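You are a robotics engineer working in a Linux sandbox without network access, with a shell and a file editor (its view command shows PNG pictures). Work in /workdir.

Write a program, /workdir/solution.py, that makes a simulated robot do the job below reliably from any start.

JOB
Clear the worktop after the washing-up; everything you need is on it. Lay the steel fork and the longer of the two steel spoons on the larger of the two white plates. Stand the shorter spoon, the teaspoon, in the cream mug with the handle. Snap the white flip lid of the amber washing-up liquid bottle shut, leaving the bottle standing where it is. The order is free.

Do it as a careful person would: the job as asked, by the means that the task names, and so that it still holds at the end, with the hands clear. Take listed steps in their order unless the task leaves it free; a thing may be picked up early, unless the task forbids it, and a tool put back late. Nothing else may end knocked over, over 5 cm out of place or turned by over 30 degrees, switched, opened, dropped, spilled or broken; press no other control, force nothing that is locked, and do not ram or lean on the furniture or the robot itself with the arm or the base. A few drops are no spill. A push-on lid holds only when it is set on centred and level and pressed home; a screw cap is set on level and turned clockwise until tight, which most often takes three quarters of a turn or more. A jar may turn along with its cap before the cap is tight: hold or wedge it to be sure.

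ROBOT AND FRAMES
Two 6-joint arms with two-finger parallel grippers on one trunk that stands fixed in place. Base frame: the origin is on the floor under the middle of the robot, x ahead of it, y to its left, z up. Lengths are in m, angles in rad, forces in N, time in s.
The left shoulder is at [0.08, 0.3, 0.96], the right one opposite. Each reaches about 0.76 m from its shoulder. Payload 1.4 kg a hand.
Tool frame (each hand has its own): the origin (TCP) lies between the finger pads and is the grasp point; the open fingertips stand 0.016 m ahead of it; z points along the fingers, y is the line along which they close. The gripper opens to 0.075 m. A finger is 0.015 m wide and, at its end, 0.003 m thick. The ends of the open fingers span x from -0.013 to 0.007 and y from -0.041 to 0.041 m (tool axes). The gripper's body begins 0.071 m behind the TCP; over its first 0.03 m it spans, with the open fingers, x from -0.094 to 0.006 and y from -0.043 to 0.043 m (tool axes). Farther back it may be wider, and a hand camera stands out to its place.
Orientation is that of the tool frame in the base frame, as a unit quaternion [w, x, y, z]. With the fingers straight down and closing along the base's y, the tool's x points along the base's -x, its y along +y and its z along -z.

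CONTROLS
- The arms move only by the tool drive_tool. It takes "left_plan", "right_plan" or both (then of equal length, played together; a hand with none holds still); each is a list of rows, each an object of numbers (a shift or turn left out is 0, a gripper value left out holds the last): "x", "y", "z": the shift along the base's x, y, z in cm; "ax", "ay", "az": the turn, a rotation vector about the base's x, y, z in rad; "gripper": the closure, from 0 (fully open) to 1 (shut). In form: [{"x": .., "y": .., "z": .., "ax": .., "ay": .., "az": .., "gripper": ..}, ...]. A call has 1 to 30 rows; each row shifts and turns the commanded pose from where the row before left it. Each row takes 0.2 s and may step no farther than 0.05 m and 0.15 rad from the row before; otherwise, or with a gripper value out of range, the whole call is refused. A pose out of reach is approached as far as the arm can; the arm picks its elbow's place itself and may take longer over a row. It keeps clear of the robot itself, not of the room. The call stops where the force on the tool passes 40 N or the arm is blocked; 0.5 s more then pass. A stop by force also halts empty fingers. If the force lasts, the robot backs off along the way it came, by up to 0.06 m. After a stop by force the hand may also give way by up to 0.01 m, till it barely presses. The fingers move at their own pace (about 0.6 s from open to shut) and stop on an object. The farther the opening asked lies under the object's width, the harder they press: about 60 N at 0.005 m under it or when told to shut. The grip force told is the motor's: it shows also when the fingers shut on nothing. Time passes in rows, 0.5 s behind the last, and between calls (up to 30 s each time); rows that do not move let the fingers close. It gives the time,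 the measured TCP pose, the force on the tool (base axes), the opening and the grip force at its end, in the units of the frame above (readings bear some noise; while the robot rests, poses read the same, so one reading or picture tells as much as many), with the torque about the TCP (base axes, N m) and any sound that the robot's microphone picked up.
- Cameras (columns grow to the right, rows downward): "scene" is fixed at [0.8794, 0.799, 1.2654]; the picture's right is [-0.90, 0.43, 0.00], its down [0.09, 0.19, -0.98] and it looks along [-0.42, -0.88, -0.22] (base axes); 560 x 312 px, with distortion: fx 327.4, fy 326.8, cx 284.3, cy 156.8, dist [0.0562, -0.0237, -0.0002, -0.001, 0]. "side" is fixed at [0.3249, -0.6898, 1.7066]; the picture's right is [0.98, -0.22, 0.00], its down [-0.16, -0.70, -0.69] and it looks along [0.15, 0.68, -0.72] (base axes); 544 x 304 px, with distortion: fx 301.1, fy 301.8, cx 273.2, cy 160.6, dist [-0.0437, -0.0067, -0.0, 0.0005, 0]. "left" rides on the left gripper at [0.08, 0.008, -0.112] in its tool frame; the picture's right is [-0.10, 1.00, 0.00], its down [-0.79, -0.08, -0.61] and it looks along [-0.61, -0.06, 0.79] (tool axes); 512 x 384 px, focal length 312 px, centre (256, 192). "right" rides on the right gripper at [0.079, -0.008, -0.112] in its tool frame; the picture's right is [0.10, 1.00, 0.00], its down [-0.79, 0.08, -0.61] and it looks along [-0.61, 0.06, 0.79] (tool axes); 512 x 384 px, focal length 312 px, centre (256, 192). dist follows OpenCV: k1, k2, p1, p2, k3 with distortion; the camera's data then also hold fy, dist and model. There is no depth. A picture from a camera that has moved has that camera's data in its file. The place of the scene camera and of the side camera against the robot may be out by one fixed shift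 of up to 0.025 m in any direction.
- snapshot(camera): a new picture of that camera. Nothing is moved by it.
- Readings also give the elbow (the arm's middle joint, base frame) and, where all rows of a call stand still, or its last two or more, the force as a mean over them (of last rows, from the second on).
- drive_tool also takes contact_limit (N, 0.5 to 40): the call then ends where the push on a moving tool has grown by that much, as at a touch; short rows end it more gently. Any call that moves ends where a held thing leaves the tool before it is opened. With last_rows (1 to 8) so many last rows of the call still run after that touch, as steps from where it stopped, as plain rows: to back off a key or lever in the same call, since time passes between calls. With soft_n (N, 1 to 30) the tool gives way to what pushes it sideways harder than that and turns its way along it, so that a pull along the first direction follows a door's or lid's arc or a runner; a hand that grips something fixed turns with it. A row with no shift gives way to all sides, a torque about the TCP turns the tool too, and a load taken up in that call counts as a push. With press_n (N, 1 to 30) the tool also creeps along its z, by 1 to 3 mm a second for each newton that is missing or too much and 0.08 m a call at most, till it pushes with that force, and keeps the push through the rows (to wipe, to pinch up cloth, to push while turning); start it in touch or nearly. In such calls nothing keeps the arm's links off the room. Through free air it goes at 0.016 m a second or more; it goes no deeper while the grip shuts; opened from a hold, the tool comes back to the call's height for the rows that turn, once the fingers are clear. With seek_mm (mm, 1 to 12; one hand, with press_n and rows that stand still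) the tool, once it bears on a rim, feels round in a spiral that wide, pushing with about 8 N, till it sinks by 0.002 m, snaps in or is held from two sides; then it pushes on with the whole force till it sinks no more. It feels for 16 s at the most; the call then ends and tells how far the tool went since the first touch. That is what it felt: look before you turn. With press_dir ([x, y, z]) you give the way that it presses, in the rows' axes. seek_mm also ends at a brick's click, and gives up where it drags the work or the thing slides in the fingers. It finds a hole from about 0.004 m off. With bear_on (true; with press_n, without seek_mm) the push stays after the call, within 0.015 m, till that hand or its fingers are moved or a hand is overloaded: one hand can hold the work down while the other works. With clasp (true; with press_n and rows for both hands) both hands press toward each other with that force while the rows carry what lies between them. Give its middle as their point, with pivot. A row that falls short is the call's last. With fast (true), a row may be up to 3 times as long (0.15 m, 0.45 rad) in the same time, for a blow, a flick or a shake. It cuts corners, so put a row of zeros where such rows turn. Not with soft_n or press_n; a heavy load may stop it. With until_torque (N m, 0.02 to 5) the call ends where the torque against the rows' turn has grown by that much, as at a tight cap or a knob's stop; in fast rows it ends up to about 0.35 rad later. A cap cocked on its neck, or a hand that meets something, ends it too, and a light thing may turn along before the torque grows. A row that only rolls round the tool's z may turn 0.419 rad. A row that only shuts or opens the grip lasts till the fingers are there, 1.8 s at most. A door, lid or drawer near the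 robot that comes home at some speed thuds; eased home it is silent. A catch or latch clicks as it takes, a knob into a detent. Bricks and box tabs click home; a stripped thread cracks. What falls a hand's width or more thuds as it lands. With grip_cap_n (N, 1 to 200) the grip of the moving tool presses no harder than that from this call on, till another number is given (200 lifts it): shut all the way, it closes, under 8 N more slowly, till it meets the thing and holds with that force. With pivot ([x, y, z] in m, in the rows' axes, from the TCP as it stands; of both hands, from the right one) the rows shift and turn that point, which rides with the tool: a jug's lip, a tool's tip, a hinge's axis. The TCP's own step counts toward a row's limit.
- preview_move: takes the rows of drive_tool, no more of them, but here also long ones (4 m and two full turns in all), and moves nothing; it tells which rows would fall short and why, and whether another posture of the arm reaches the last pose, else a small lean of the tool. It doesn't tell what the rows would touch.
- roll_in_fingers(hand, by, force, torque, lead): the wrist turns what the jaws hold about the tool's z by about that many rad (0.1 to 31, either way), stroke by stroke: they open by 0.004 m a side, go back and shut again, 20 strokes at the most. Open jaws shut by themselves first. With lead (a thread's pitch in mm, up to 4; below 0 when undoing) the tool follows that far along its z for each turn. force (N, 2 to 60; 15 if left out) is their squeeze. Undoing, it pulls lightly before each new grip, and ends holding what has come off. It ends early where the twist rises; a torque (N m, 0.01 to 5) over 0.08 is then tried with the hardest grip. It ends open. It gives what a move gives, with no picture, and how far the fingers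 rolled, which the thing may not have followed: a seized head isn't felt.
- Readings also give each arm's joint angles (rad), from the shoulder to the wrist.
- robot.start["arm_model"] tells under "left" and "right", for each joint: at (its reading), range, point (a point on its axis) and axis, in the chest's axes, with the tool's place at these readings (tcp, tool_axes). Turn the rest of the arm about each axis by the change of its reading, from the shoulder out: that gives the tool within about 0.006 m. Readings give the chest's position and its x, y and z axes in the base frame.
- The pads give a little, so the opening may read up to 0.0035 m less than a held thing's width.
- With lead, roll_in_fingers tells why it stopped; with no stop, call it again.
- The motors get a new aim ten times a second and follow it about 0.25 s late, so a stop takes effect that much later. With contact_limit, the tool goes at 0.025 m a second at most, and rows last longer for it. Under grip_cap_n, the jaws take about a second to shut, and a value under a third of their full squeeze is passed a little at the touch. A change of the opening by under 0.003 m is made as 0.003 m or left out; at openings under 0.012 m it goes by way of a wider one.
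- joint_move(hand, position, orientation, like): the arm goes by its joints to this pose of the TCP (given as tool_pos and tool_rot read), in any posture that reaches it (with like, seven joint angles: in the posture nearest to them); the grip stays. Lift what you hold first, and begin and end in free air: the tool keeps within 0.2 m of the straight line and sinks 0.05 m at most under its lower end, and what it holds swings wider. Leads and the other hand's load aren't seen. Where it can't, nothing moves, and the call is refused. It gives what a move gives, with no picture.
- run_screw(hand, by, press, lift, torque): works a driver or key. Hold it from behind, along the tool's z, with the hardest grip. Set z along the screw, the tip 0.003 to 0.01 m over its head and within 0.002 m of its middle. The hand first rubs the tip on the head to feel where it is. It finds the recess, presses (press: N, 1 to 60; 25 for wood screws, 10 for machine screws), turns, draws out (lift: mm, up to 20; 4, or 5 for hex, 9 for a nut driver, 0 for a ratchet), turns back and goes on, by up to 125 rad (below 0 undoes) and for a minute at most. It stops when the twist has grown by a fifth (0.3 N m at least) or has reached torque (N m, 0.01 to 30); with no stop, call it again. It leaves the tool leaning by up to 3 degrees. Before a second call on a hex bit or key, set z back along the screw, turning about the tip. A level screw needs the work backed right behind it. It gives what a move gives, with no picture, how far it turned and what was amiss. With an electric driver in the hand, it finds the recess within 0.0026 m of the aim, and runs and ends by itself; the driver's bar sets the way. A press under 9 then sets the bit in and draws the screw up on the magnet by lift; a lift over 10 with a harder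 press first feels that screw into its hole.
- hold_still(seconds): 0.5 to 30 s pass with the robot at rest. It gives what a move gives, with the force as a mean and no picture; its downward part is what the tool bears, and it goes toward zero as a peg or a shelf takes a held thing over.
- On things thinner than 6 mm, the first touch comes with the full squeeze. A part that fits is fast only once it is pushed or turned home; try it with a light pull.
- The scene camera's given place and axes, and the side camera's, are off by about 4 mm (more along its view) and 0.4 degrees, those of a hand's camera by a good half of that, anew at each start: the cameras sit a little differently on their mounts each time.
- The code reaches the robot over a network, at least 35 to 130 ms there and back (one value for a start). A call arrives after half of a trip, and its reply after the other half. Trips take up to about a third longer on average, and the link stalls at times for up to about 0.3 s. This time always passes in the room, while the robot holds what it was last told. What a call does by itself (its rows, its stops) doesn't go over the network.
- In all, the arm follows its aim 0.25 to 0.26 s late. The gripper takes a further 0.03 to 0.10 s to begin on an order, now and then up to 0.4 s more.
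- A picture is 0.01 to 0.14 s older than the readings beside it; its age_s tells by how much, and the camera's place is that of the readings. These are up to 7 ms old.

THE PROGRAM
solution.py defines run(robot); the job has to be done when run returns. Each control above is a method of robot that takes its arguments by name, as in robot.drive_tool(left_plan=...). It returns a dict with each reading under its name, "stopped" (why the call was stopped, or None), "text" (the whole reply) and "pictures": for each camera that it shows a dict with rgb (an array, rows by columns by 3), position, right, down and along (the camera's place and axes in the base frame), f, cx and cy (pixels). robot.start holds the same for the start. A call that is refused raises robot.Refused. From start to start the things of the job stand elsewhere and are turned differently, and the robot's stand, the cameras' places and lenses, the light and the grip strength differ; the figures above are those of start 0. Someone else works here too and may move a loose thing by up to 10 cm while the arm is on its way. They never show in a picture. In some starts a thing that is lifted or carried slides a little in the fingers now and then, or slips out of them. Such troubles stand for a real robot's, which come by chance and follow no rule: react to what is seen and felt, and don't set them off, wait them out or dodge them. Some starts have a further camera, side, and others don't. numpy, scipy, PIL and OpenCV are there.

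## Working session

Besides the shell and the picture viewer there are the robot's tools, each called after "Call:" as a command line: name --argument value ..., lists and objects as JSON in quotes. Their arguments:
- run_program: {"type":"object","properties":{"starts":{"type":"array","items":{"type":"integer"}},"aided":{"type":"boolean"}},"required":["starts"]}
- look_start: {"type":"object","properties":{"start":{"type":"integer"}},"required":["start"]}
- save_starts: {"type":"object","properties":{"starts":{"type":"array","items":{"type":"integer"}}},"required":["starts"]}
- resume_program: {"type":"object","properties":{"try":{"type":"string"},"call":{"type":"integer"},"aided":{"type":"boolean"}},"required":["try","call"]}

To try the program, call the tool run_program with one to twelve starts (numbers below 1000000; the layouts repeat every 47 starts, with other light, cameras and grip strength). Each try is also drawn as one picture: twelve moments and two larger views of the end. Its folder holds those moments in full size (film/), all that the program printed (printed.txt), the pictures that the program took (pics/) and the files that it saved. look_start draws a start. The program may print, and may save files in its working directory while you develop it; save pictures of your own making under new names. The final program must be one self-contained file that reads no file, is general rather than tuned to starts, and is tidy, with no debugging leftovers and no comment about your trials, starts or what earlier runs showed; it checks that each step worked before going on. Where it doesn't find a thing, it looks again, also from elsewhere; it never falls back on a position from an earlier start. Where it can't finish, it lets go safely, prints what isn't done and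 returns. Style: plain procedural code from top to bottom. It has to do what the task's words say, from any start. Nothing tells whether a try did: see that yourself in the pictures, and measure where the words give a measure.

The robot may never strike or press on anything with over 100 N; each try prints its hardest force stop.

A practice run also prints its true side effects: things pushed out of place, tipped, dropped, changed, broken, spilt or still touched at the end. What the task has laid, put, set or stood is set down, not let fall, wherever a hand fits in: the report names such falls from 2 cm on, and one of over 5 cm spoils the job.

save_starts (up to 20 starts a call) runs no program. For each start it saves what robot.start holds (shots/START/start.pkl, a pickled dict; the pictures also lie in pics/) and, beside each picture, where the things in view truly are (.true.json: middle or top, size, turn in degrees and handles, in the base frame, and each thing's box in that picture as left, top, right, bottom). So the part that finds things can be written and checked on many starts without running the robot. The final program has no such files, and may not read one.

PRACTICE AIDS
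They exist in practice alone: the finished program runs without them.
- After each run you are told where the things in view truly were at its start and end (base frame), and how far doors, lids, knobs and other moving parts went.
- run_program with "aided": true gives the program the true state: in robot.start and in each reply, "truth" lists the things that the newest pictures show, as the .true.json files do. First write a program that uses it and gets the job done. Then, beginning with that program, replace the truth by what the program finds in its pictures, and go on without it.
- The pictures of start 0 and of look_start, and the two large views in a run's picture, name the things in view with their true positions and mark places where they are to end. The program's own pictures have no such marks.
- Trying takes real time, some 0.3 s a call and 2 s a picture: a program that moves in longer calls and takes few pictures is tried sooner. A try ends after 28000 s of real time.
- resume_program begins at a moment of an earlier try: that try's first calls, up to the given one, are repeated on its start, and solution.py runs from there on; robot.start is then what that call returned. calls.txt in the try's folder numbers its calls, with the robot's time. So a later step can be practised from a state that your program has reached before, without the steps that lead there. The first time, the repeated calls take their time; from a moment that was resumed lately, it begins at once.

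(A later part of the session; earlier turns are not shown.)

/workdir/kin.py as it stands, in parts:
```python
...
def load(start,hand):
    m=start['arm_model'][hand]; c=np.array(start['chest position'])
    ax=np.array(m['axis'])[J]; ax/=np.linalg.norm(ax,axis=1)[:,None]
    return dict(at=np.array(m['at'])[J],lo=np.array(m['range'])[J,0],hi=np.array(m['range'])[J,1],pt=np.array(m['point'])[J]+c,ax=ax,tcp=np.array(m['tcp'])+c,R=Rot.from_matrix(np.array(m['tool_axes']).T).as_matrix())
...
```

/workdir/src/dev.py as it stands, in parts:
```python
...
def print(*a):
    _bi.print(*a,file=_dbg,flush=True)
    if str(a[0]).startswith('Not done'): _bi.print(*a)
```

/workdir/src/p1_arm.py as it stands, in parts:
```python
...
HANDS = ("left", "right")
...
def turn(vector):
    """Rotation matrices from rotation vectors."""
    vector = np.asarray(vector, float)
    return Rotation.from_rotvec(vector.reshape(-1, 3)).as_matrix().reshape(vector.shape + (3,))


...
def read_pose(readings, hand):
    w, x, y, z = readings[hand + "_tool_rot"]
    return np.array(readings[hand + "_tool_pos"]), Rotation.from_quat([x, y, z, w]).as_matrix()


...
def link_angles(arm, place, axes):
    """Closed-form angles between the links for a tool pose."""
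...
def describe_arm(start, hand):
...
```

```bash
cd /workdir && export OMP_NUM_THREADS=1 OPENBLAS_NUM_THREADS=1 && cat > t53.py <<'E'
import pickle,glob,sys,numpy as np
np.set_printoptions(suppress=True,precision=3,linewidth=220)
src=''.join(open(f).read() for f in sorted(glob.glob('src/p*.py')))
src='\n'.join(l for l in src.split('\n') if '#DBG' not in l)
exec(src)
run_,h,a,b=sys.argv[1],sys.argv[2],int(sys.argv[3]),int(sys.argv[4])
L=pickle.load(open(f'runs/{run_}/log.pkl','rb'))
arm=describe_arm(L[0][2],h);P,A=read_pose(L[0][2],h)
for i,(n,k,o) in enumerate(L):
    if n!='drive_tool' or h+'_plan' not in k: continue
    mb=9
    for r in k[h+'_plan']:
        P=P+np.array([r.get(c,0) for c in 'xyz'])/100;A=turn([r.get(c,0) for c in('ax','ay','az')])@A;mb=min(mb,link_angles(arm,P,A)[2])
    p,ax=read_pose(o,h)
    if a<=i<=b: print(i,o['time_s'],len(k[h+'_plan']),'aim',link_angles(arm,P,A),'minbend %.2f'%mb,'is',link_angles(arm,p,ax),'d',((p-P)*1000).round(),'F',o[h+'_contact_force'],bool(o['stopped']))
    if o.get('stopped') or 'out of reach' in o['text']: P,A=p,ax
E
python t53.py 034_start106 left 118 131; echo; python t53.py 032_start97 left 93 107; echo; python t53.py 019_start66 left 128 142;python t53.py 020_start56 right 143 150; python t53.py 020_start56 left 143 150
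```

```text
118 233.3 8 aim [ 0.156 -1.202  1.219  1.475 -0.523  1.653] minbend 1.22 is [ 0.158 -1.19   1.223  1.474 -0.519  1.651] d [-1.  1. -5.] F [0.9, -0.1, -1.6] False
119 234.2 2 aim [ 0.156 -1.202  1.219  1.475 -0.523  1.653] minbend 1.22 is [ 0.158 -1.19   1.223  1.474 -0.519  1.651] d [-1.  1. -5.] F [-1.0, 0.2, -1.6] False
120 238.9 19 aim [-0.468 -0.568  0.197  1.397 -0.22   0.522] minbend 0.20 is [-0.461 -0.521  0.078  1.454 -0.224  0.529] d [4. 2. 7.] F [-6.0, 3.7, -1.3] False
121 240.8 6 aim [-0.475 -0.616  0.316  1.34  -0.216  0.516] minbend 0.21 is [-0.469 -0.615  0.302  1.336 -0.219  0.524] d [4. 1. 5.] F [1.7, -1.0, 0.6] False
122 242.5 6 aim [-0.473 -0.569  0.211  1.401 -0.216  0.514] minbend 0.21 is [-0.469 -0.592  0.242  1.384 -0.217  0.517] d [1. 2. 4.] F [-7.2, 4.1, -3.9] False
123 243.9 4 aim [-0.472 -0.546  0.166  1.414 -0.219  0.519] minbend 0.17 is [-0.469 -0.526  0.157  1.442 -0.218  0.521] d [ -4.   4. -10.] F [-12.3, 7.2, -6.2] False
124 245.7 6 aim [-0.471 -0.588  0.206  1.369 -0.221  0.521] minbend 0.17 is [-0.467 -0.515  0.161  1.469 -0.22   0.521] d [-14.  10. -35.] F [-13.7, 6.5, -6.0] True
125 247.9 8 aim [-0.468 -0.568  0.197  1.397 -0.22   0.522] minbend 0.16 is [-0.468 -0.564  0.191  1.39  -0.217  0.521] d [ 2. -1. -0.] F [-3.9, 1.7, -3.4] False
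127 249.5 2 aim [-0.468 -0.568  0.197  1.397 -0.22   0.522] minbend 0.20 is [-0.468 -0.562  0.186  1.393 -0.217  0.521] d [ 2. -1.  0.] F [-3.9, 1.1, -2.0] False
128 251.0 5 aim [-0.474 -0.579  0.306  1.324 -0.203  0.525] minbend 0.22 is [-0.47  -0.588  0.309  1.308 -0.205  0.529] d [ 4. -0.  5.] F [-1.0, 1.2, -0.9] False
129 252.4 4 aim [-0.477 -0.57   0.302  1.341 -0.2    0.521] minbend 0.30 is [-0.471 -0.578  0.3    1.329 -0.205  0.525] d [4. 1. 6.] F [-1.0, 1.3, 0.1] False
130 253.6 3 aim [-0.48  -0.571  0.309  1.336 -0.198  0.521] minbend 0.30 is [-0.475 -0.574  0.294  1.333 -0.203  0.523] d [4. 0. 7.] F [3.2, -1.2, 2.5] False

93 192.4 2 aim [-0.285 -0.936  0.889  1.215 -0.054 -1.858] minbend 0.89 is [-0.282 -0.944  0.904  1.21  -0.058 -1.853] d [-2.  2. -1.] F [-5.1, 0.9, -2.1] False
94 196.4 16 aim [-0.731 -0.586  0.269  1.499 -0.093 -1.728] minbend 0.27 is [-0.726 -0.593  0.277  1.499 -0.095 -1.73 ] d [1. 2. 1.] F [-9.5, 8.3, -4.6] False
95 197.6 3 aim [-0.735 -0.579  0.261  1.499 -0.091 -1.725] minbend 0.26 is [-0.73  -0.597  0.287  1.491 -0.095 -1.729] d [0. 3. 2.] F [-6.8, 6.4, -3.0] False
97 199.0 2 aim [-0.735 -0.579  0.261  1.499 -0.091 -1.725] minbend 0.26 is [-0.73  -0.597  0.286  1.491 -0.095 -1.729] d [0. 3. 3.] F [-6.6, 5.5, -3.6] False
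98 200.6 5 aim [-0.747 -0.602  0.374  1.414 -0.047 -1.724] minbend 0.28 is [-0.743 -0.586  0.347  1.418 -0.052 -1.728] d [ 4. -1. -0.] F [9.9, -7.9, 3.7] False
99 201.8 3 aim [-0.751 -0.619  0.402  1.41  -0.043 -1.719] minbend 0.39 is [-0.744 -0.608  0.387  1.405 -0.048 -1.726] d [ 5. -0. -1.] F [6.4, -5.6, 3.0] False
100 203.0 3 aim [-0.754 -0.615  0.39   1.418 -0.042 -1.717] minbend 0.39 is [-0.75  -0.617  0.381  1.428 -0.045 -1.72 ] d [1. 2. 4.] F [-6.7, 6.1, -2.3] False
101 204.3 4 aim [-0.751 -0.6    0.383  1.404 -0.043 -1.721] minbend 0.38 is [-0.747 -0.607  0.377  1.404 -0.048 -1.722] d [2. 0. 6.] F [-5.8, 6.5, -2.8] False
103 205.9 3 aim [-0.751 -0.612  0.43   1.369 -0.043 -1.721] minbend 0.40 is [-0.747 -0.61   0.389  1.387 -0.048 -1.723] d [ 4. -1. 11.] F [6.7, -5.9, 4.9] False
104 207.1 2 aim [-0.751 -0.612  0.43   1.369 -0.043 -1.721] minbend 0.43 is [-0.747 -0.622  0.436  1.364 -0.049 -1.719] d [2. 1. 4.] F [-10.3, 9.8, -2.6] False
105 209.1 7 aim [-0.739 -0.579  0.132  1.633 -0.049 -1.715] minbend 0.13 is [-0.741 -0.613  0.179  1.492 -0.048 -1.719] d [ 17. -17.  18.] F [-6.8, 6.2, -5.2] False
106 210.1 2 aim [-0.739 -0.579  0.132  1.633 -0.049 -1.715] minbend 0.13 is [-0.74  -0.549  0.183  1.485 -0.048 -1.718] d [ 19. -19. -19.] F [-10.4, 8.1, -6.3] True
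107 214.3 17 aim [-0.71  -1.084  0.606  1.531  0.053 -0.006] minbend 0.20 is [-0.705 -1.006  0.438  1.637  0.02  -0.002] d [ 0. -4.  8.] F [3.7, -3.3, 2.8] False

128 255.3 4 aim [-0.492 -0.711  0.544  1.45   0.261  1.114] minbend 0.54 is [-0.497 -0.689  0.527  1.464  0.265  1.107] d [-1. -1. -6.] F [-4.0, 0.8, -2.7] False
130 257.4 6 aim [-0.478 -0.708  0.638  1.349  0.258  1.128] minbend 0.56 is [-0.485 -0.689  0.597  1.391  0.262  1.121] d [-3. -2.  1.] F [7.2, -5.6, 4.1] False
131 258.6 2 aim [-0.478 -0.708  0.638  1.349  0.258  1.128] minbend 0.64 is [-0.485 -0.705  0.634  1.358  0.265  1.121] d [-3. -2. -0.] F [5.6, -4.4, 3.5] False
132 260.9 9 aim [-0.485 -0.588  0.23   1.659  0.261  1.118] minbend 0.23 is [-0.488 -0.621  0.294  1.501  0.258  1.12 ] d [ 22. -14.   7.] F [-13.0, 8.1, -7.5] False
133 261.9 2 aim [-0.485 -0.588  0.23   1.659  0.261  1.118] minbend 0.23 is [-0.488 -0.622  0.283  1.5    0.256  1.122] d [ 23. -14.  11.] F [-11.5, 6.8, -7.6] False
134 266.1 17 aim [-0.923 -0.556  0.177  1.555  0.133  1.694] minbend 0.18 is [-0.921 -0.576  0.202  1.536  0.137  1.689] d [2. 1. 5.] F [-5.9, 8.0, -3.5] False
135 267.4 4 aim [-0.925 -0.537  0.154  1.574  0.129  1.698] minbend 0.15 is [-0.922 -0.545  0.177  1.517  0.128  1.695] d [ 7. -6.  2.] F [-5.0, 7.8, -3.6] False
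136 268.8 4 aim [-0.926 -0.549  0.156  1.611  0.133  1.696] minbend 0.15 is [-0.923 -0.546  0.176  1.536  0.129  1.696] d [  9. -10.  -2.] F [5.4, -7.0, -0.2] False
137 270.1 4 aim [-0.926 -0.561  0.16   1.63   0.137  1.693] minbend 0.16 is [-0.92  -0.555  0.185  1.534  0.127  1.699] d [ 12. -13.  -3.] F [5.0, -7.8, -0.2] False
139 271.5 2 aim [-0.926 -0.561  0.16   1.63   0.137  1.693] minbend 0.16 is [-0.923 -0.553  0.182  1.538  0.13   1.696] d [ 11. -13.  -4.] F [4.8, -6.2, -0.9] False
140 273.5 7 aim [-0.935 -0.63   0.411  1.391  0.161  1.689] minbend 0.19 is [-0.929 -0.607  0.383  1.416  0.148  1.698] d [ 1.  1. -6.] F [7.3, -8.1, 0.9] False
141 274.8 4 aim [-0.941 -0.654  0.441  1.365  0.174  1.68 ] minbend 0.42 is [-0.933 -0.623  0.41   1.396  0.163  1.689] d [  1.   3. -10.] F [5.0, -6.8, 1.6] False
142 276.2 3 aim [-0.942 -0.661  0.443  1.359  0.173  1.679] minbend 0.44 is [-0.936 -0.646  0.442  1.365  0.163  1.692] d [ 1.  2. -9.] F [8.0, -12.7, 1.4] False
143 268.3 3 aim [ 0.357 -0.755  0.558  1.537  0.101 -0.378] minbend 0.56 is [ 0.356 -0.735  0.55   1.542  0.095 -0.38 ] d [ 1. -1. -7.] F [12.2, 3.4, 2.5] False
145 270.8 6 aim [ 0.361 -0.753  0.658  1.435  0.1   -0.374] minbend 0.57 is [ 0.358 -0.749  0.65   1.444  0.097 -0.38 ] d [ 0. -2.  0.] F [7.0, 1.2, 3.2] False
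146 272.0 2 aim [ 0.361 -0.753  0.658  1.435  0.1   -0.374] minbend 0.66 is [ 0.358 -0.752  0.657  1.44   0.101 -0.379] d [-0. -2. -0.] F [5.6, 2.0, 2.5] False
147 274.4 9 aim [ 0.356 -0.629  0.248  1.739  0.098 -0.379] minbend 0.25 is [ 0.355 -0.634  0.244  1.667  0.101 -0.378] d [17.  6.  5.] F [-4.0, -1.5, -4.0] False
148 275.4 2 aim [ 0.356 -0.629  0.248  1.739  0.098 -0.379] minbend 0.25 is [ 0.355 -0.639  0.254  1.66   0.101 -0.378] d [17.  6.  5.] F [-4.5, -2.0, -1.8] False
149 281.6 28 aim [ 0.08  -1.631  1.795 -0.063 -0.932  0.166] minbend 0.30 is [ 0.084 -1.622  1.791 -0.057 -0.921  0.162] d [ 3.  3. -3.] F [-1.4, 0.5, -0.6] False
150 283.0 4 aim [ 0.076 -1.64   1.798 -0.068 -0.942  0.17 ] minbend 1.80 is [ 0.082 -1.625  1.793 -0.067 -0.94   0.168] d [ 4.  3. -4.] F [2.0, -0.2, -0.5] False
```

```bash
cd /workdir && export OMP_NUM_THREADS=1 OPENBLAS_NUM_THREADS=1 && cat > t54.py <<'E'
import pickle,glob,sys,numpy as np
np.set_printoptions(suppress=True,precision=3,linewidth=220)
src=''.join(open(f).read() for f in sorted(glob.glob('src/p*.py')))
src='\n'.join(l for l in src.split('\n') if '#DBG' not in l)
exec(src)
R=[]
for f in sorted(glob.glob('runs/0*/log.pkl')):
    try: L=pickle.load(open(f,'rb'))
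    except Exception: continue
    for h in HANDS:
        try: arm=describe_arm(L[0][2],h)
        except Exception: continue
        P,A=read_pose(L[0][2],h)
        for i,(n,k,o) in enumerate(L):
            if n=='joint_move': P,A=read_pose(o,h)
            if n!='drive_tool' or h+'_plan' not in k: continue
            for r in k[h+'_plan']:
                P=P+np.array([r.get(c,0) for c in 'xyz'])/100;A=turn([r.get(c,0) for c in('ax','ay','az')])@A
            p,ax=read_pose(o,h)
            if o.get('stopped') or 'out of reach' in o['text']: P,A=p,ax;continue
            R.append((f[5:-8],h,i,link_angles(arm,P,A),link_angles(arm,p,ax),np.array(o[h+'_contact_force']),o[h+'_width'],p,P,np.array(o[h+'_joint angles'])))
pickle.dump(R,open('v/wrist.pkl','wb'))
print(arm['range'],arm['angles'],arm['at'])
E
timeout 550 python t54.py; python - <<'E'
import pickle,numpy as np
np.set_printoptions(suppress=True,precision=2,linewidth=220)
R=pickle.load(open('/workdir/v/wrist.pkl','rb'))
print(len(R))
import cv2
im=np.full((700,1400,3),255,np.uint8)
for r in R:
    a,b=r[3],r[4]
    if a[3]>1.2:
        d=a[3]-b[3]
        c=(0,0,255) if d>.05 else (0,160,255) if d>.03 else (0,150,0)
        cv2.circle(im,(int(700+b[5]*320),int(700-(b[3]-1.15)*1000)),3,c,-1)
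        if d>.035: print(r[:3],a,b,round(d,3),r[5],r[6])
for y in np.arange(1.2,1.85,.1): cv2.putText(im,'%.1f'%y,(0,int(700-(y-1.15)*1000)),0,.5,(0,0,0))
for x in np.arange(-2,2.1,.5): cv2.putText(im,'%.1f'%x,(int(690+x*320),695),0,.5,(0,0,0))
cv2.imwrite('/workdir/v/b.png',im)
E
```

```text
[[-2.583  3.019]
 [-0.9    2.059]
 [ 0.035  3.054]
 [-1.536  1.536]
 [ 0.035  3.107]
 [-2.059  2.059]] [-0.004 -1.434  1.825  1.173  0.007 -0.006] [-0.004  0.137  2.065  0.933  1.563 -0.005]
19974
('007_start31', 'left', 78) [-0.69 -0.48  0.    1.84  0.46 -1.21] [-0.69 -0.74  0.52  1.54  0.45 -1.19] 0.298 [-6.6  8.1 -5.4] 0.0072
('007_start31', 'left', 79) [-0.7  -0.48  0.    1.84  0.46 -1.22] [-0.7  -0.72  0.47  1.57  0.45 -1.2 ] 0.273 [-5.6  6.7 -2.3] 0.0072
('007_start31', 'left', 82) [-0.7  -0.61  0.38  1.6   0.47 -1.22] [-0.71 -0.74  0.62  1.46  0.48 -1.21] 0.149 [ 7.2 -6.4  4.6] 0.0072
('007_start31', 'left', 83) [-0.7  -0.62  0.41  1.58  0.47 -1.22] [-0.71 -0.75  0.63  1.45  0.48 -1.21] 0.136 [ 4.1 -4.5  4.5] 0.0072
('007_start31', 'left', 84) [-0.71 -0.63  0.44  1.56  0.47 -1.22] [-0.71 -0.76  0.64  1.43  0.48 -1.21] 0.13 [ 4.2 -3.4  5.4] 0.0072
('007_start31', 'left', 85) [-0.71 -0.63  0.46  1.55  0.48 -1.22] [-0.71 -0.76  0.66  1.42  0.48 -1.21] 0.129 [ 5.  -5.   7.3] 0.0072
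('007_start31', 'left', 87) [-0.71 -0.63  0.46  1.55  0.48 -1.22] [-0.71 -0.75  0.66  1.42  0.48 -1.21] 0.128 [ 1.  -1.3  2.9] 0.0261
('007_start31', 'left', 88) [-0.78 -0.53  0.    1.96  0.47 -1.31] [-0.78 -0.7   0.32  1.7   0.48 -1.3 ] 0.261 [-7.8  9.3 -7.4] 0.0261
('007_start31', 'left', 89) [-0.78 -0.53  0.    1.96  0.47 -1.31] [-0.78 -0.69  0.31  1.7   0.48 -1.3 ] 0.254 [-2.8  3.2 -3.3] 0.075
('007_start31', 'left', 91) [-0.78 -0.53  0.    1.96  0.47 -1.31] [-0.79 -0.69  0.32  1.71  0.48 -1.3 ] 0.248 [ 3.4 -4.   1.4] 0.0
('009_start4', 'left', 125) [-0.02 -0.64  0.29  1.75  0.38 -1.56] [-0.02 -0.66  0.31  1.7   0.38 -1.56] 0.047 [-9.3 -0.2 -3.9] 0.0066
('009_start4', 'left', 126) [-0.02 -0.64  0.29  1.75  0.38 -1.56] [-0.02 -0.66  0.31  1.7   0.38 -1.56] 0.046 [-7.7  1.  -4.2] 0.0066
('011_start23', 'left', 246) [ 0.62 -0.93  0.29  1.76  0.01 -0.02] [ 0.63 -0.98  0.38  1.7   0.01 -0.02] 0.058 [-7.4 -2.6 -5.6] 0.0
('011_start23', 'left', 248) [ 0.62 -0.93  0.29  1.76  0.01 -0.02] [ 0.63 -0.98  0.38  1.7   0.01 -0.02] 0.059 [-5.6 -3.1 -3.9] 0.0
('011_start23', 'left', 276) [-0.69 -0.81  0.    1.65  0.02 -0.05] [-0.69 -0.89  0.15  1.56  0.03 -0.05] 0.088 [-4.4  4.  -3.5] 0.0
('011_start23', 'left', 343) [ 0.51 -0.89  0.    1.72  0.02 -0.09] [ 0.51 -0.93  0.07  1.67  0.02 -0.09] 0.041 [-1.6 -0.8 -2. ] 0.0
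('012_start51', 'left', 123) [-0.3  -0.87  0.28  1.55  0.05  0.02] [-0.3  -0.91  0.36  1.51  0.05  0.02] 0.045 [-9.4  1.8 -7.3] 0.0
('012_start51', 'left', 272) [-0.24 -0.85  0.26  1.57  0.04  0.02] [-0.24 -0.9   0.33  1.52  0.05  0.03] 0.046 [-11.3   1.   -6.3] 0.0
('012_start6', 'left', 612) [-0.68 -0.59  0.3   1.39 -0.04 -0.19] [-0.68 -0.65  0.39  1.35 -0.04 -0.18] 0.039 [-6.9  5.9 -2.6] 0.007
('012_start6', 'left', 613) [-0.68 -0.58  0.26  1.41 -0.04 -0.2 ] [-0.68 -0.63  0.36  1.36 -0.04 -0.18] 0.049 [-3.8  4.1 -2.3] 0.0067
('012_start6', 'left', 614) [-0.68 -0.58  0.27  1.42 -0.04 -0.21] [-0.68 -0.62  0.34  1.37 -0.04 -0.18] 0.042 [-2.1  1.8 -0.5] 0.0067
('012_start6', 'left', 617) [-0.68 -0.58  0.27  1.42 -0.04 -0.21] [-0.68 -0.62  0.34  1.37 -0.04 -0.18] 0.042 [-2.2  1.6 -1.1] 0.0067
('012_start6', 'left', 631) [-0.71 -0.69  0.46  1.33  0.11 -0.45] [-0.7  -0.72  0.52  1.29  0.11 -0.44] 0.042 [ 2.7 -1.7  0.8] 0.007
('012_start6', 'left', 634) [-0.71 -0.69  0.46  1.33  0.11 -0.45] [-0.7  -0.72  0.52  1.29  0.11 -0.44] 0.042 [ 1.7 -2.7  0.8] 0.007
('012_start6', 'left', 640) [-0.7  -0.69  0.47  1.33  0.11 -0.45] [-0.7  -0.72  0.53  1.29  0.11 -0.44] 0.037 [-0.1  1.8 -1.8] 0.007
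('012_start6', 'left', 643) [-0.7  -0.69  0.47  1.33  0.11 -0.45] [-0.7  -0.72  0.53  1.29  0.11 -0.44] 0.037 [-1.   0.9 -0.8] 0.007
('012_start6', 'left', 678) [-0.77 -0.6   0.27  1.47 -0.19  0.53] [-0.76 -0.66  0.41  1.4  -0.19  0.53] 0.068 [ 0.   0.6 -0.8] 0.007
('012_start6', 'left', 679) [-0.78 -0.53  0.14  1.54 -0.19  0.52] [-0.77 -0.61  0.28  1.46 -0.19  0.53] 0.077 [-7.   5.6 -1.5] 0.0073
('012_start6', 'left', 680) [-0.78 -0.52  0.13  1.55 -0.19  0.52] [-0.77 -0.58  0.24  1.49 -0.19  0.53] 0.056 [ 3.  -3.3  1.7] 0.0073
('012_start6', 'left', 683) [-0.78 -0.52  0.13  1.55 -0.19  0.52] [-0.77 -0.58  0.23  1.5  -0.19  0.53] 0.049 [ 3.4 -3.7  2.9] 0.0073
('012_start6', 'left', 686) [-0.77 -0.6   0.27  1.47 -0.19  0.53] [-0.76 -0.65  0.37  1.43 -0.19  0.53] 0.039 [-2.8  3.7 -1.3] 0.0073
('012_start6', 'left', 687) [-0.78 -0.54  0.17  1.51 -0.19  0.52] [-0.77 -0.6   0.28  1.47 -0.19  0.53] 0.045 [-5.7  5.3 -2.4] 0.0073
('012_start6', 'left', 690) [-0.78 -0.54  0.17  1.51 -0.19  0.52] [-0.77 -0.6   0.28  1.46 -0.19  0.54] 0.05 [-2.7  4.  -1.5] 0.0073
('012_start6', 'left', 693) [-0.77 -0.6   0.27  1.47 -0.19  0.53] [-0.77 -0.65  0.36  1.43 -0.19  0.53] 0.044 [ 2.  -1.   0.9] 0.0073
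('012_start6', 'left', 694) [-0.78 -0.55  0.18  1.52 -0.19  0.52] [-0.77 -0.61  0.31  1.45 -0.19  0.53] 0.063 [-3.3  4.1 -1.8] 0.0073
('012_start6', 'left', 695) [-0.78 -0.53  0.15  1.53 -0.19  0.52] [-0.77 -0.61  0.3   1.46 -0.19  0.53] 0.076 [-4.1  5.  -2.5] 0.0073
('012_start6', 'left', 698) [-0.78 -0.53  0.15  1.53 -0.19  0.52] [-0.77 -0.61  0.3   1.46 -0.19  0.53] 0.076 [-4.1  3.9 -1.7] 0.0073
('012_start6', 'left', 701) [-0.77 -0.6   0.27  1.48 -0.19  0.53] [-0.76 -0.66  0.39  1.42 -0.19  0.53] 0.055 [-5.7  5.  -1.2] 0.0073
('012_start6', 'left', 702) [-0.78 -0.53  0.15  1.53 -0.18  0.52] [-0.78 -0.62  0.32  1.44 -0.18  0.53] 0.087 [-4.3  4.9 -1.8] 0.0073
('012_start6', 'left', 703) [-0.78 -0.51  0.1   1.56 -0.19  0.52] [-0.77 -0.6   0.28  1.46 -0.19  0.53] 0.099 [ 1.6 -1.3  0.5] 0.0073
('012_start6', 'left', 704) [-0.78 -0.5   0.08  1.57 -0.19  0.52] [-0.77 -0.6   0.29  1.46 -0.19  0.53] 0.114 [ 1.8 -2.4  0.2] 0.007
('012_start6', 'left', 707) [-0.78 -0.5   0.08  1.57 -0.19  0.52] [-0.77 -0.6   0.3   1.46 -0.19  0.53] 0.115 [ 1.5 -1.9 -0.1] 0.007
('012_start6', 'left', 742) [-0.76 -0.7   0.46  1.37 -0.12  0.27] [-0.76 -0.74  0.55  1.32 -0.13  0.28] 0.049 [-0.3  1.1 -1. ] 0.0062
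('012_start6', 'left', 743) [-0.77 -0.65  0.37  1.42 -0.12  0.26] [-0.76 -0.7   0.46  1.37 -0.13  0.28] 0.052 [-5.7  5.7 -2.8] 0.0062
('012_start6', 'left', 746) [-0.77 -0.65  0.37  1.42 -0.12  0.26] [-0.76 -0.69  0.45  1.37 -0.13  0.28] 0.044 [-4.4  3.8 -2. ] 0.0062
('012_start6', 'left', 753) [-0.76 -0.7   0.46  1.37 -0.12  0.27] [-0.76 -0.74  0.54  1.32 -0.13  0.28] 0.047 [-3.5  3.  -1.5] 0.0062
('012_start6', 'left', 754) [-0.76 -0.7   0.46  1.37 -0.12  0.27] [-0.76 -0.74  0.54  1.32 -0.13  0.28] 0.047 [-4.2  3.8 -2.2] 0.0062
('012_start6', 'left', 768) [-0.73 -0.71  0.48  1.35  0.12 -0.16] [-0.73 -0.75  0.57  1.29  0.13 -0.15] 0.055 [-4.9  4.2 -2.4] 0.0062
('012_start6', 'left', 769) [-0.73 -0.71  0.48  1.35  0.12 -0.16] [-0.73 -0.75  0.57  1.29  0.13 -0.15] 0.055 [-4.4  4.7 -1.9] 0.0062
('012_start6', 'left', 775) [-0.73 -0.68  0.42  1.38  0.12 -0.17] [-0.73 -0.71  0.51  1.33  0.12 -0.16] 0.052 [ 1.8 -2.1  0.6] 0.0062
('012_start6', 'left', 778) [-0.73 -0.68  0.42  1.38  0.12 -0.17] [-0.73 -0.71  0.51  1.33  0.12 -0.16] 0.052 [ 2.  -0.5  0.3] 0.0062
('012_start6', 'left', 782) [-0.74 -0.77  0.66  1.22  0.13 -0.17] [-0.73 -0.79  0.72  1.16  0.13 -0.16] 0.053 [-3.3  4.5 -2.3] 0.0062
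('012_start6', 'left', 785) [-0.73 -0.7   0.47  1.35  0.12 -0.16] [-0.73 -0.75  0.57  1.3   0.13 -0.15] 0.055 [-7.2  5.4 -3.4] 0.0062
('012_start6', 'left', 786) [-0.73 -0.7   0.47  1.35  0.12 -0.16] [-0.73 -0.75  0.57  1.3   0.13 -0.15] 0.054 [-5.3  4.5 -3.4] 0.0062
('012_start6', 'left', 789) [-0.73 -0.7   0.47  1.35  0.12 -0.16] [-0.73 -0.75  0.56  1.31  0.12 -0.14] 0.045 [-5.3  4.9 -3.1] 0.0062
('012_start6', 'left', 790) [-0.74 -0.66  0.38  1.39  0.12 -0.17] [-0.73 -0.7   0.47  1.35  0.12 -0.16] 0.046 [-5.3  5.4 -2.6] 0.0062
('012_start6', 'left', 793) [-0.74 -0.66  0.38  1.39  0.12 -0.17] [-0.73 -0.7   0.47  1.35  0.12 -0.16] 0.045 [-4.6  4.6 -3.1] 0.0062
('012_start6', 'left', 800) [-0.73 -0.7   0.47  1.35  0.12 -0.16] [-0.73 -0.75  0.55  1.3   0.12 -0.15] 0.047 [-6.1  6.2 -2. ] 0.0062
('012_start6', 'left', 801) [-0.73 -0.7   0.47  1.35  0.12 -0.16] [-0.73 -0.75  0.55  1.31  0.12 -0.15] 0.047 [-5.9  5.2 -2.9] 0.0062
('012_start6', 'left', 838) [-0.77 -0.59  0.25  1.48 -0.19  0.53] [-0.77 -0.66  0.39  1.41 -0.19  0.53] 0.069 [-7.2  8.1 -2.5] 0.0073
('012_start6', 'left', 839) [-0.78 -0.52  0.11  1.55 -0.19  0.52] [-0.78 -0.62  0.31  1.45 -0.19  0.53] 0.099 [ 2.7 -1.4  0.8] 0.0073
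('012_start6', 'left', 842) [-0.78 -0.52  0.11  1.55 -0.19  0.52] [-0.78 -0.62  0.31  1.45 -0.19  0.53] 0.102 [-3.5  3.5 -1.3] 0.0073
('012_start6', 'left', 846) [-0.78 -0.56  0.18  1.52 -0.19  0.53] [-0.77 -0.64  0.36  1.42 -0.2   0.53] 0.094 [-5.8  5.1 -2.8] 0.0073
('012_start6', 'left', 847) [-0.78 -0.56  0.18  1.52 -0.19  0.53] [-0.77 -0.64  0.36  1.42 -0.2   0.53] 0.093 [-4.8  4.9 -3. ] 0.0073
('012_start6', 'left', 850) [-0.78 -0.53  0.13  1.54 -0.19  0.52] [-0.77 -0.65  0.37  1.42 -0.18  0.53] 0.121 [-10.8  10.1  -5.5] 0.0073
('012_start6', 'left', 851) [-0.78 -0.51  0.1   1.56 -0.2   0.52] [-0.78 -0.6   0.31  1.45 -0.19  0.53] 0.106 [ 2.3 -1.1  0.7] 0.0073
('012_start6', 'left', 852) [-0.78 -0.52  0.18  1.56 -0.2   0.52] [-0.78 -0.61  0.35  1.46 -0.19  0.53] 0.098 [-2.3  3.2 -1. ] 0.0073
('012_start6', 'left', 853) [-0.78 -0.45  0.18  1.57 -0.19  0.51] [-0.78 -0.58  0.32  1.47 -0.19  0.53] 0.093 [-2.1  2.   7.5] 0.0073
('012_start6', 'left', 855) [-0.78 -0.45  0.18  1.57 -0.19  0.51] [-0.78 -0.58  0.32  1.48 -0.19  0.53] 0.091 [-1.7  1.8  7.6] 0.0073
('012_start6', 'left', 859) [-0.78 -0.53  0.13  1.54 -0.19  0.52] [-0.77 -0.63  0.34  1.44 -0.18  0.53] 0.109 [ 2.5 -1.8  2.1] 0.0073
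('012_start6', 'left', 860) [-0.78 -0.5   0.06  1.58 -0.2   0.52] [-0.78 -0.6   0.28  1.47 -0.19  0.53] 0.109 [ 0.5  0.8 -0.8] 0.0073
('012_start6', 'left', 861) [-0.78 -0.54  0.18  1.53 -0.2   0.52] [-0.78 -0.63  0.36  1.44 -0.19  0.53] 0.094 [ 3.8 -4.   0.9] 0.0073
('012_start6', 'left', 862) [-0.78 -0.45  0.18  1.57 -0.19  0.51] [-0.78 -0.57  0.32  1.44 -0.2   0.53] 0.128 [0.3 0.5 5.6] 0.0073
('012_start6', 'left', 864) [-0.78 -0.45  0.18  1.57 -0.19  0.51] [-0.78 -0.57  0.31  1.44 -0.2   0.53] 0.126 [0.4 0.5 6.8] 0.0073
('012_start6', 'left', 868) [-0.78 -0.53  0.13  1.54 -0.19  0.52] [-0.77 -0.63  0.32  1.45 -0.18  0.53] 0.093 [-0.9  2.5 -1.5] 0.0073
('012_start6', 'left', 869) [-0.78 -0.48  0.04  1.59 -0.2   0.52] [-0.78 -0.6   0.3   1.45 -0.19  0.53] 0.138 [ 6.3 -5.1  1.8] 0.0073
('012_start6', 'left', 870) [-0.78 -0.55  0.18  1.54 -0.19  0.51] [-0.78 -0.62  0.35  1.44 -0.19  0.52] 0.094 [ 2.9 -2.2 -0.2] 0.0073
('012_start6', 'left', 871) [-0.78 -0.46  0.18  1.57 -0.19  0.51] [-0.78 -0.58  0.32  1.45 -0.19  0.53] 0.118 [0.1 0.5 4.4] 0.0073
('012_start6', 'left', 873) [-0.78 -0.46  0.18  1.57 -0.19  0.51] [-0.78 -0.58  0.32  1.45 -0.19  0.53] 0.117 [-0.3  1.   5.3] 0.0073
('012_start6', 'left', 909) [-0.77 -0.68  0.43  1.38 -0.13  0.27] [-0.76 -0.74  0.54  1.33 -0.11  0.28] 0.051 [-6.4  5.9 -3.5] 0.0064
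('012_start6', 'left', 910) [-0.77 -0.62  0.32  1.43 -0.14  0.26] [-0.77 -0.69  0.44  1.37 -0.13  0.28] 0.06 [-1.9  3.6 -1.1] 0.0064
('012_start6', 'left', 913) [-0.77 -0.62  0.32  1.43 -0.14  0.26] [-0.77 -0.69  0.44  1.37 -0.13  0.28] 0.06 [-2.7  2.4 -1.9] 0.0064
('012_start6', 'left', 916) [-0.76 -0.73  0.64  1.23 -0.15  0.26] [-0.76 -0.78  0.72  1.17 -0.14  0.27] 0.056 [-8.1  6.4 -2.9] 0.0064
('012_start6', 'left', 917) [-0.76 -0.73  0.64  1.22 -0.14  0.25] [-0.76 -0.78  0.71  1.18 -0.14  0.27] 0.043 [-4.1  2.6 -0.3] 0.0062
('012_start6', 'left', 920) [-0.77 -0.68  0.43  1.38 -0.13  0.27] [-0.77 -0.73  0.53  1.33 -0.13  0.27] 0.052 [-10.6   9.6  -5.6] 0.0062
('012_start6', 'left', 921) [-0.77 -0.68  0.43  1.38 -0.13  0.27] [-0.77 -0.73  0.53  1.33 -0.12  0.27] 0.053 [-6.   4.9 -2.5] 0.0062
('012_start6', 'left', 925) [-0.74 -0.65  0.37  1.38  0.12 -0.17] [-0.73 -0.7   0.47  1.35  0.12 -0.16] 0.039 [-3.8  4.3 -2. ] 0.0064
('012_start6', 'left', 928) [-0.74 -0.65  0.37  1.38  0.12 -0.17] [-0.73 -0.7   0.47  1.34  0.12 -0.15] 0.044 [-4.7  5.2 -3. ] 0.0064
('012_start6', 'left', 935) [-0.73 -0.69  0.45  1.36  0.12 -0.16] [-0.74 -0.73  0.53  1.32  0.13 -0.15] 0.039 [-5.4  5.1 -1.9] 0.0062
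('012_start6', 'left', 936) [-0.73 -0.69  0.45  1.36  0.12 -0.16] [-0.73 -0.73  0.53  1.32  0.13 -0.15] 0.038 [-4.4  3.7 -2.6] 0.0064
('012_start6', 'left', 947) [-0.74 -0.74  0.66  1.2   0.12 -0.17] [-0.73 -0.78  0.72  1.16  0.13 -0.16] 0.039 [-4.3  5.2 -2.9] 0.0064
('012_start6', 'left', 950) [-0.73 -0.69  0.45  1.36  0.12 -0.16] [-0.73 -0.74  0.55  1.31  0.13 -0.15] 0.055 [-5.7  5.1 -3.2] 0.0064
('012_start6', 'left', 951) [-0.73 -0.69  0.45  1.36  0.12 -0.16] [-0.73 -0.74  0.55  1.31  0.13 -0.15] 0.054 [-4.   4.6 -2.3] 0.0064
('012_start6', 'left', 955) [-0.74 -0.65  0.38  1.39  0.12 -0.17] [-0.73 -0.7   0.46  1.34  0.12 -0.16] 0.042 [-0.4  1.   0.2] 0.0067
('012_start6', 'left', 956) [-0.74 -0.64  0.36  1.4   0.12 -0.17] [-0.73 -0.69  0.45  1.35  0.13 -0.16] 0.05 [0.7 0.1 0.7] 0.0064
('012_start6', 'left', 957) [-0.74 -0.65  0.36  1.41  0.11 -0.17] [-0.73 -0.69  0.46  1.36  0.12 -0.16] 0.056 [ 3.9 -2.1  1.9] 0.0064
('012_start6', 'left', 960) [-0.74 -0.65  0.36  1.41  0.11 -0.17] [-0.73 -0.69  0.46  1.36  0.12 -0.16] 0.056 [ 2.2 -1.2  1.6] 0.0064
('012_start6', 'left', 997) [-0.77 -0.68  0.42  1.38 -0.13  0.27] [-0.76 -0.73  0.52  1.33 -0.13  0.28] 0.05 [-9.2 11.1 -5.7] 0.0062
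('012_start6', 'left', 998) [-0.77 -0.63  0.33  1.43 -0.12  0.26] [-0.77 -0.69  0.44  1.38 -0.12  0.27] 0.056 [-5.9  6.6 -3.3] 0.0062
('012_start6', 'left', 1001) [-0.77 -0.63  0.33  1.43 -0.12  0.26] [-0.77 -0.69  0.43  1.38 -0.12  0.27] 0.055 [-5.   4.5 -3.9] 0.0062
('012_start6', 'left', 1005) [-0.77 -0.68  0.42  1.38 -0.13  0.27] [-0.77 -0.74  0.54  1.32 -0.13  0.28] 0.066 [-6.   5.5 -3. ] 0.0062
('012_start6', 'left', 1006) [-0.77 -0.68  0.42  1.38 -0.13  0.27] [-0.77 -0.74  0.54  1.32 -0.13  0.28] 0.066 [-4.6  4.8 -2.7] 0.0062
('012_start6', 'left', 1017) [-0.73 -0.7   0.46  1.36  0.12 -0.16] [-0.73 -0.74  0.54  1.31  0.13 -0.15] 0.044 [-6.4  6.2 -4. ] 0.0062
('012_start6', 'left', 1018) [-0.73 -0.7   0.46  1.36  0.12 -0.16] [-0.73 -0.74  0.55  1.31  0.12 -0.15] 0.05 [-4.9  5.  -2.6] 0.0062
('012_start6', 'left', 1021) [-0.73 -0.7   0.45  1.36  0.12 -0.16] [-0.73 -0.75  0.56  1.32  0.11 -0.14] 0.042 [ 1.  -0.1  1.1] 0.0059
('012_start6', 'left', 1022) [-0.74 -0.64  0.35  1.4   0.13 -0.17] [-0.74 -0.69  0.45  1.35  0.13 -0.16] 0.048 [-5.9  6.4 -3.2] 0.0059
('012_start6', 'left', 1023) [-0.74 -0.65  0.36  1.41  0.12 -0.17] [-0.73 -0.69  0.46  1.35  0.12 -0.16] 0.058 [-6.9  5.8 -3.9] 0.0059
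('012_start6', 'left', 1024) [-0.74 -0.65  0.35  1.42  0.12 -0.17] [-0.74 -0.7   0.46  1.35  0.13 -0.16] 0.071 [-0.5  1.3 -1.1] 0.0059
('012_start6', 'left', 1027) [-0.74 -0.65  0.35  1.42  0.12 -0.17] [-0.74 -0.7   0.46  1.35  0.13 -0.16] 0.07 [ 2.  -0.9  0.7] 0.0059
('012_start6', 'left', 1034) [-0.73 -0.7   0.45  1.36  0.12 -0.16] [-0.73 -0.74  0.55  1.31  0.12 -0.16] 0.051 [-5.9  5.2 -3. ] 0.0059
('012_start6', 'left', 1035) [-0.73 -0.7   0.45  1.36  0.12 -0.16] [-0.73 -0.74  0.54  1.31  0.12 -0.16] 0.05 [-5.1  4.6 -2.9] 0.0059
('012_start6', 'left', 1038) [-0.73 -0.7   0.45  1.36  0.12 -0.16] [-0.73 -0.75  0.56  1.32  0.12 -0.15] 0.043 [-6.4  5.9 -3.2] 0.0017
('012_start6', 'left', 1039) [-0.74 -0.64  0.35  1.4   0.12 -0.17] [-0.73 -0.7   0.46  1.35  0.12 -0.16] 0.058 [-5.6  5.3 -2.1] 0.0017
('012_start6', 'left', 1040) [-0.74 -0.64  0.34  1.42  0.12 -0.17] [-0.73 -0.69  0.45  1.36  0.12 -0.16] 0.063 [ 0.1  1.1 -0.8] 0.0017
('012_start6', 'left', 1043) [-0.74 -0.64  0.34  1.42  0.12 -0.17] [-0.73 -0.69  0.45  1.36  0.12 -0.16] 0.064 [-2.   2.   0.1] 0.0017
('012_start6', 'left', 1051) [-0.75 -0.96  0.79  1.26  0.13 -0.17] [-0.75 -0.97  0.84  1.22  0.13 -0.16] 0.039 [ 7.5 -5.   1.1] 0.0255
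('013_start1', 'left', 115) [-0.41 -0.55  0.    1.76 -0.06 -1.97] [-0.41 -0.59  0.07  1.72 -0.06 -1.98] 0.035 [-3.4  0.3 -1.1] 0.0
('013_start3', 'left', 124) [-0.75 -0.59  0.39  1.39 -0.04 -1.72] [-0.74 -0.61  0.42  1.36 -0.05 -1.73] 0.036 [ 5.6 -3.2  2.3] 0.0259
('013_start8', 'left', 144) [-0.61 -0.66  0.16  1.71  0.11 -0.92] [-0.61 -0.67  0.17  1.63  0.11 -0.92] 0.079 [-5.5  5.3 -4. ] 0.0266
('013_start8', 'left', 145) [-0.61 -0.66  0.16  1.71  0.11 -0.92] [-0.61 -0.65  0.17  1.65  0.11 -0.92] 0.062 [ 5.1 -2.4  0.5] 0.0
('013_start8', 'left', 146) [-0.61 -0.66  0.16  1.71  0.11 -0.92] [-0.61 -0.65  0.17  1.65  0.11 -0.92] 0.062 [ 4.9 -3.1  0.8] 0.0
('014_start13', 'left', 142) [-0.   -0.6   0.56  1.42  0.34  1.68] [-0.01 -0.62  0.56  1.36  0.34  1.68] 0.055 [ 2.7 -1.1  2.5] 0.0278
('014_start13', 'left', 203) [ 0.07 -0.63  0.59  1.25 -0.05  1.72] [ 0.07 -0.65  0.58  1.21 -0.05  1.73] 0.045 [-1.1 -1.3  2.8] 0.0289
('015_start2', 'right', 320) [ 0.06 -0.75  0.79  1.32 -0.23 -1.54] [ 0.06 -0.77  0.78  1.26 -0.23 -1.54] 0.053 [-2.7 -0.1  1.1] 0.041
('015_start22', 'left', 142) [-0.86 -0.51  0.11  1.7   0.15  1.68] [-0.86 -0.53  0.19  1.67  0.14  1.68] 0.038 [ 3.6 -4.4 -0.6] 0.0054
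('015_start22', 'left', 143) [-0.86 -0.5   0.07  1.72  0.16  1.68] [-0.86 -0.53  0.17  1.68  0.15  1.67] 0.047 [ 1.5 -0.8 -1.6] 0.0054
('015_start22', 'left', 146) [-0.86 -0.5   0.07  1.72  0.16  1.68] [-0.86 -0.53  0.17  1.68  0.15  1.67] 0.047 [ 1.5 -2.3 -0.7] 0.0054
('016_start11', 'left', 328) [ 0.01 -0.81  0.85  1.28  0.04 -1.86] [ 0.   -0.83  0.85  1.25  0.05 -1.86] 0.037 [-3.2 -0.1 -0.3] 0.0423
('016_start6', 'right', 641) [-0.28 -0.46  0.35  1.25 -0.3  -1.78] [-0.27 -0.49  0.38  1.19 -0.3  -1.78] 0.063 [ 6.3 -0.1  4.3] 0.0238
('018_start65', 'left', 133) [-0.64 -0.87  0.87  1.35 -0.09  1.9 ] [-0.64 -0.87  0.86  1.31 -0.09  1.9 ] 0.038 [ 7.9 -5.5  2.9] 0.0021
('019_start114', 'left', 280) [-0.22 -0.42  0.    1.36  0.08 -0.85] [-0.22 -0.45  0.1   1.31  0.09 -0.85] 0.052 [ 0.5 -1.  -0.8] 0.0022
('019_start114', 'left', 281) [-0.22 -0.42  0.    1.36  0.08 -0.85] [-0.22 -0.45  0.09  1.31  0.09 -0.85] 0.048 [ 1.6 -0.7 -2.2] 0.0022
('019_start66', 'left', 120) [-0.39 -1.03  0.78  1.71 -0.01 -0.01] [-0.38 -1.03  0.77  1.66 -0.01 -0.01] 0.044 [-0.8  2.2 -1.6] 0.0
('019_start66', 'left', 122) [-0.39 -1.03  0.78  1.71 -0.01 -0.01] [-0.38 -1.03  0.77  1.66 -0.01 -0.01] 0.044 [-4.2  1.8 -2.9] 0.0
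('019_start66', 'left', 123) [-0.52 -0.67  0.35  1.63  0.27  1.07] [-0.53 -0.69  0.39  1.57  0.26  1.05] 0.058 [-11.3   6.2  -6.6] 0.0
('019_start66', 'left', 124) [-0.52 -0.67  0.35  1.63  0.27  1.07] [-0.52 -0.68  0.4   1.57  0.26  1.06] 0.055 [-3.   1.1 -2.9] 0.075
('019_start66', 'left', 126) [-0.52 -0.67  0.35  1.63  0.27  1.07] [-0.53 -0.69  0.38  1.57  0.27  1.06] 0.061 [-7.5  5.6 -3.6] 0.0242
('019_start66', 'left', 132) [-0.49 -0.59  0.23  1.66  0.26  1.12] [-0.49 -0.62  0.29  1.5   0.26  1.12] 0.158 [-13.    8.1  -7.5] 0.0056
('019_start66', 'left', 133) [-0.49 -0.59  0.23  1.66  0.26  1.12] [-0.49 -0.62  0.28  1.5   0.26  1.12] 0.159 [-11.5   6.8  -7.6] 0.0056
('019_start66', 'left', 135) [-0.92 -0.54  0.15  1.57  0.13  1.7 ] [-0.92 -0.55  0.18  1.52  0.13  1.7 ] 0.057 [-5.   7.8 -3.6] 0.0056
('019_start66', 'left', 136) [-0.93 -0.55  0.16  1.61  0.13  1.7 ] [-0.92 -0.55  0.18  1.54  0.13  1.7 ] 0.076 [ 5.4 -7.  -0.2] 0.0056
('019_start66', 'left', 137) [-0.93 -0.56  0.16  1.63  0.14  1.69] [-0.92 -0.55  0.18  1.53  0.13  1.7 ] 0.096 [ 5.  -7.8 -0.2] 0.0056
('019_start66', 'left', 139) [-0.93 -0.56  0.16  1.63  0.14  1.69] [-0.92 -0.55  0.18  1.54  0.13  1.7 ] 0.091 [ 4.8 -6.2 -0.9] 0.0056
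('020_start56', 'right', 147) [ 0.36 -0.63  0.25  1.74  0.1  -0.38] [ 0.35 -0.63  0.24  1.67  0.1  -0.38] 0.072 [-4.  -1.5 -4. ] 0.0067
('020_start56', 'right', 148) [ 0.36 -0.63  0.25  1.74  0.1  -0.38] [ 0.35 -0.64  0.25  1.66  0.1  -0.38] 0.079 [-4.5 -2.  -1.8] 0.0067
('031_start117', 'left', 201) [-0.59 -0.61  0.28  1.72 -0.12 -1.96] [-0.59 -0.63  0.31  1.67 -0.13 -1.96] 0.047 [ 1.9 -0.9 -0.5] 0.0061
('031_start117', 'left', 202) [-0.59 -0.61  0.28  1.72 -0.12 -1.96] [-0.59 -0.64  0.31  1.67 -0.13 -1.96] 0.05 [-2.4  1.8 -0.9] 0.0061
('031_start53', 'left', 93) [-0.23 -0.46  0.01  1.59  0.19 -0.28] [-0.23 -0.51  0.07  1.54  0.19 -0.28] 0.048 [1.  0.7 0.3] 0.008
('031_start53', 'left', 94) [-0.23 -0.46  0.01  1.59  0.19 -0.28] [-0.23 -0.51  0.07  1.55  0.19 -0.28] 0.046 [ 0.2 -0.1  0.8] 0.008
('032_start97', 'left', 105) [-0.74 -0.58  0.13  1.63 -0.05 -1.72] [-0.74 -0.61  0.18  1.49 -0.05 -1.72] 0.141 [-6.8  6.2 -5.2] 0.025
('033_start102', 'left', 88) [-0.68 -0.63  0.27  1.73 -0.07  1.9 ] [-0.68 -0.64  0.28  1.68 -0.07  1.89] 0.057 [-2.8  3.2 -3.1] 0.007
('033_start102', 'left', 89) [-0.68 -0.61  0.25  1.76 -0.07  1.9 ] [-0.68 -0.63  0.29  1.68 -0.07  1.9 ] 0.08 [ 4.6 -3.5  0.9] 0.007
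('033_start102', 'left', 90) [-0.68 -0.61  0.23  1.76 -0.07  1.9 ] [-0.68 -0.61  0.27  1.68 -0.07  1.9 ] 0.078 [ 8.3 -5.9  0. ] 0.007
('033_start102', 'left', 91) [-0.68 -0.63  0.23  1.76 -0.07  1.9 ] [-0.68 -0.63  0.26  1.67 -0.07  1.89] 0.086 [-7.5  7.  -6.5] 0.007
('033_start102', 'left', 92) [-0.68 -0.63  0.24  1.76 -0.07  1.9 ] [-0.68 -0.63  0.27  1.68 -0.07  1.89] 0.072 [ 4.3 -3.2 -0.4] 0.007
('033_start102', 'left', 93) [-0.68 -0.62  0.24  1.76 -0.07  1.9 ] [-0.68 -0.64  0.26  1.67 -0.07  1.89] 0.082 [-10.4   9.1  -6.1] 0.007
('033_start102', 'left', 94) [-0.68 -0.62  0.24  1.76 -0.07  1.9 ] [-0.68 -0.64  0.25  1.68 -0.07  1.89] 0.08 [-5.9  4.9 -3.9] 0.007
('033_start103', 'right', 158) [ 0.36 -0.63  0.26  1.73  0.1  -0.39] [ 0.36 -0.64  0.26  1.66  0.1  -0.39] 0.069 [-8.6 -2.8 -3.5] 0.0067
('033_start103', 'right', 159) [ 0.36 -0.63  0.26  1.73  0.1  -0.39] [ 0.36 -0.64  0.26  1.66  0.1  -0.39] 0.069 [-7.4 -2.7 -4.6] 0.0067
('033_start99', 'left', 167) [-0.45 -0.58  0.44  1.23  0.32 -0.94] [-0.46 -0.61  0.42  1.18  0.32 -0.95] 0.043 [-4.7  2.1  3.2] 0.0241
```

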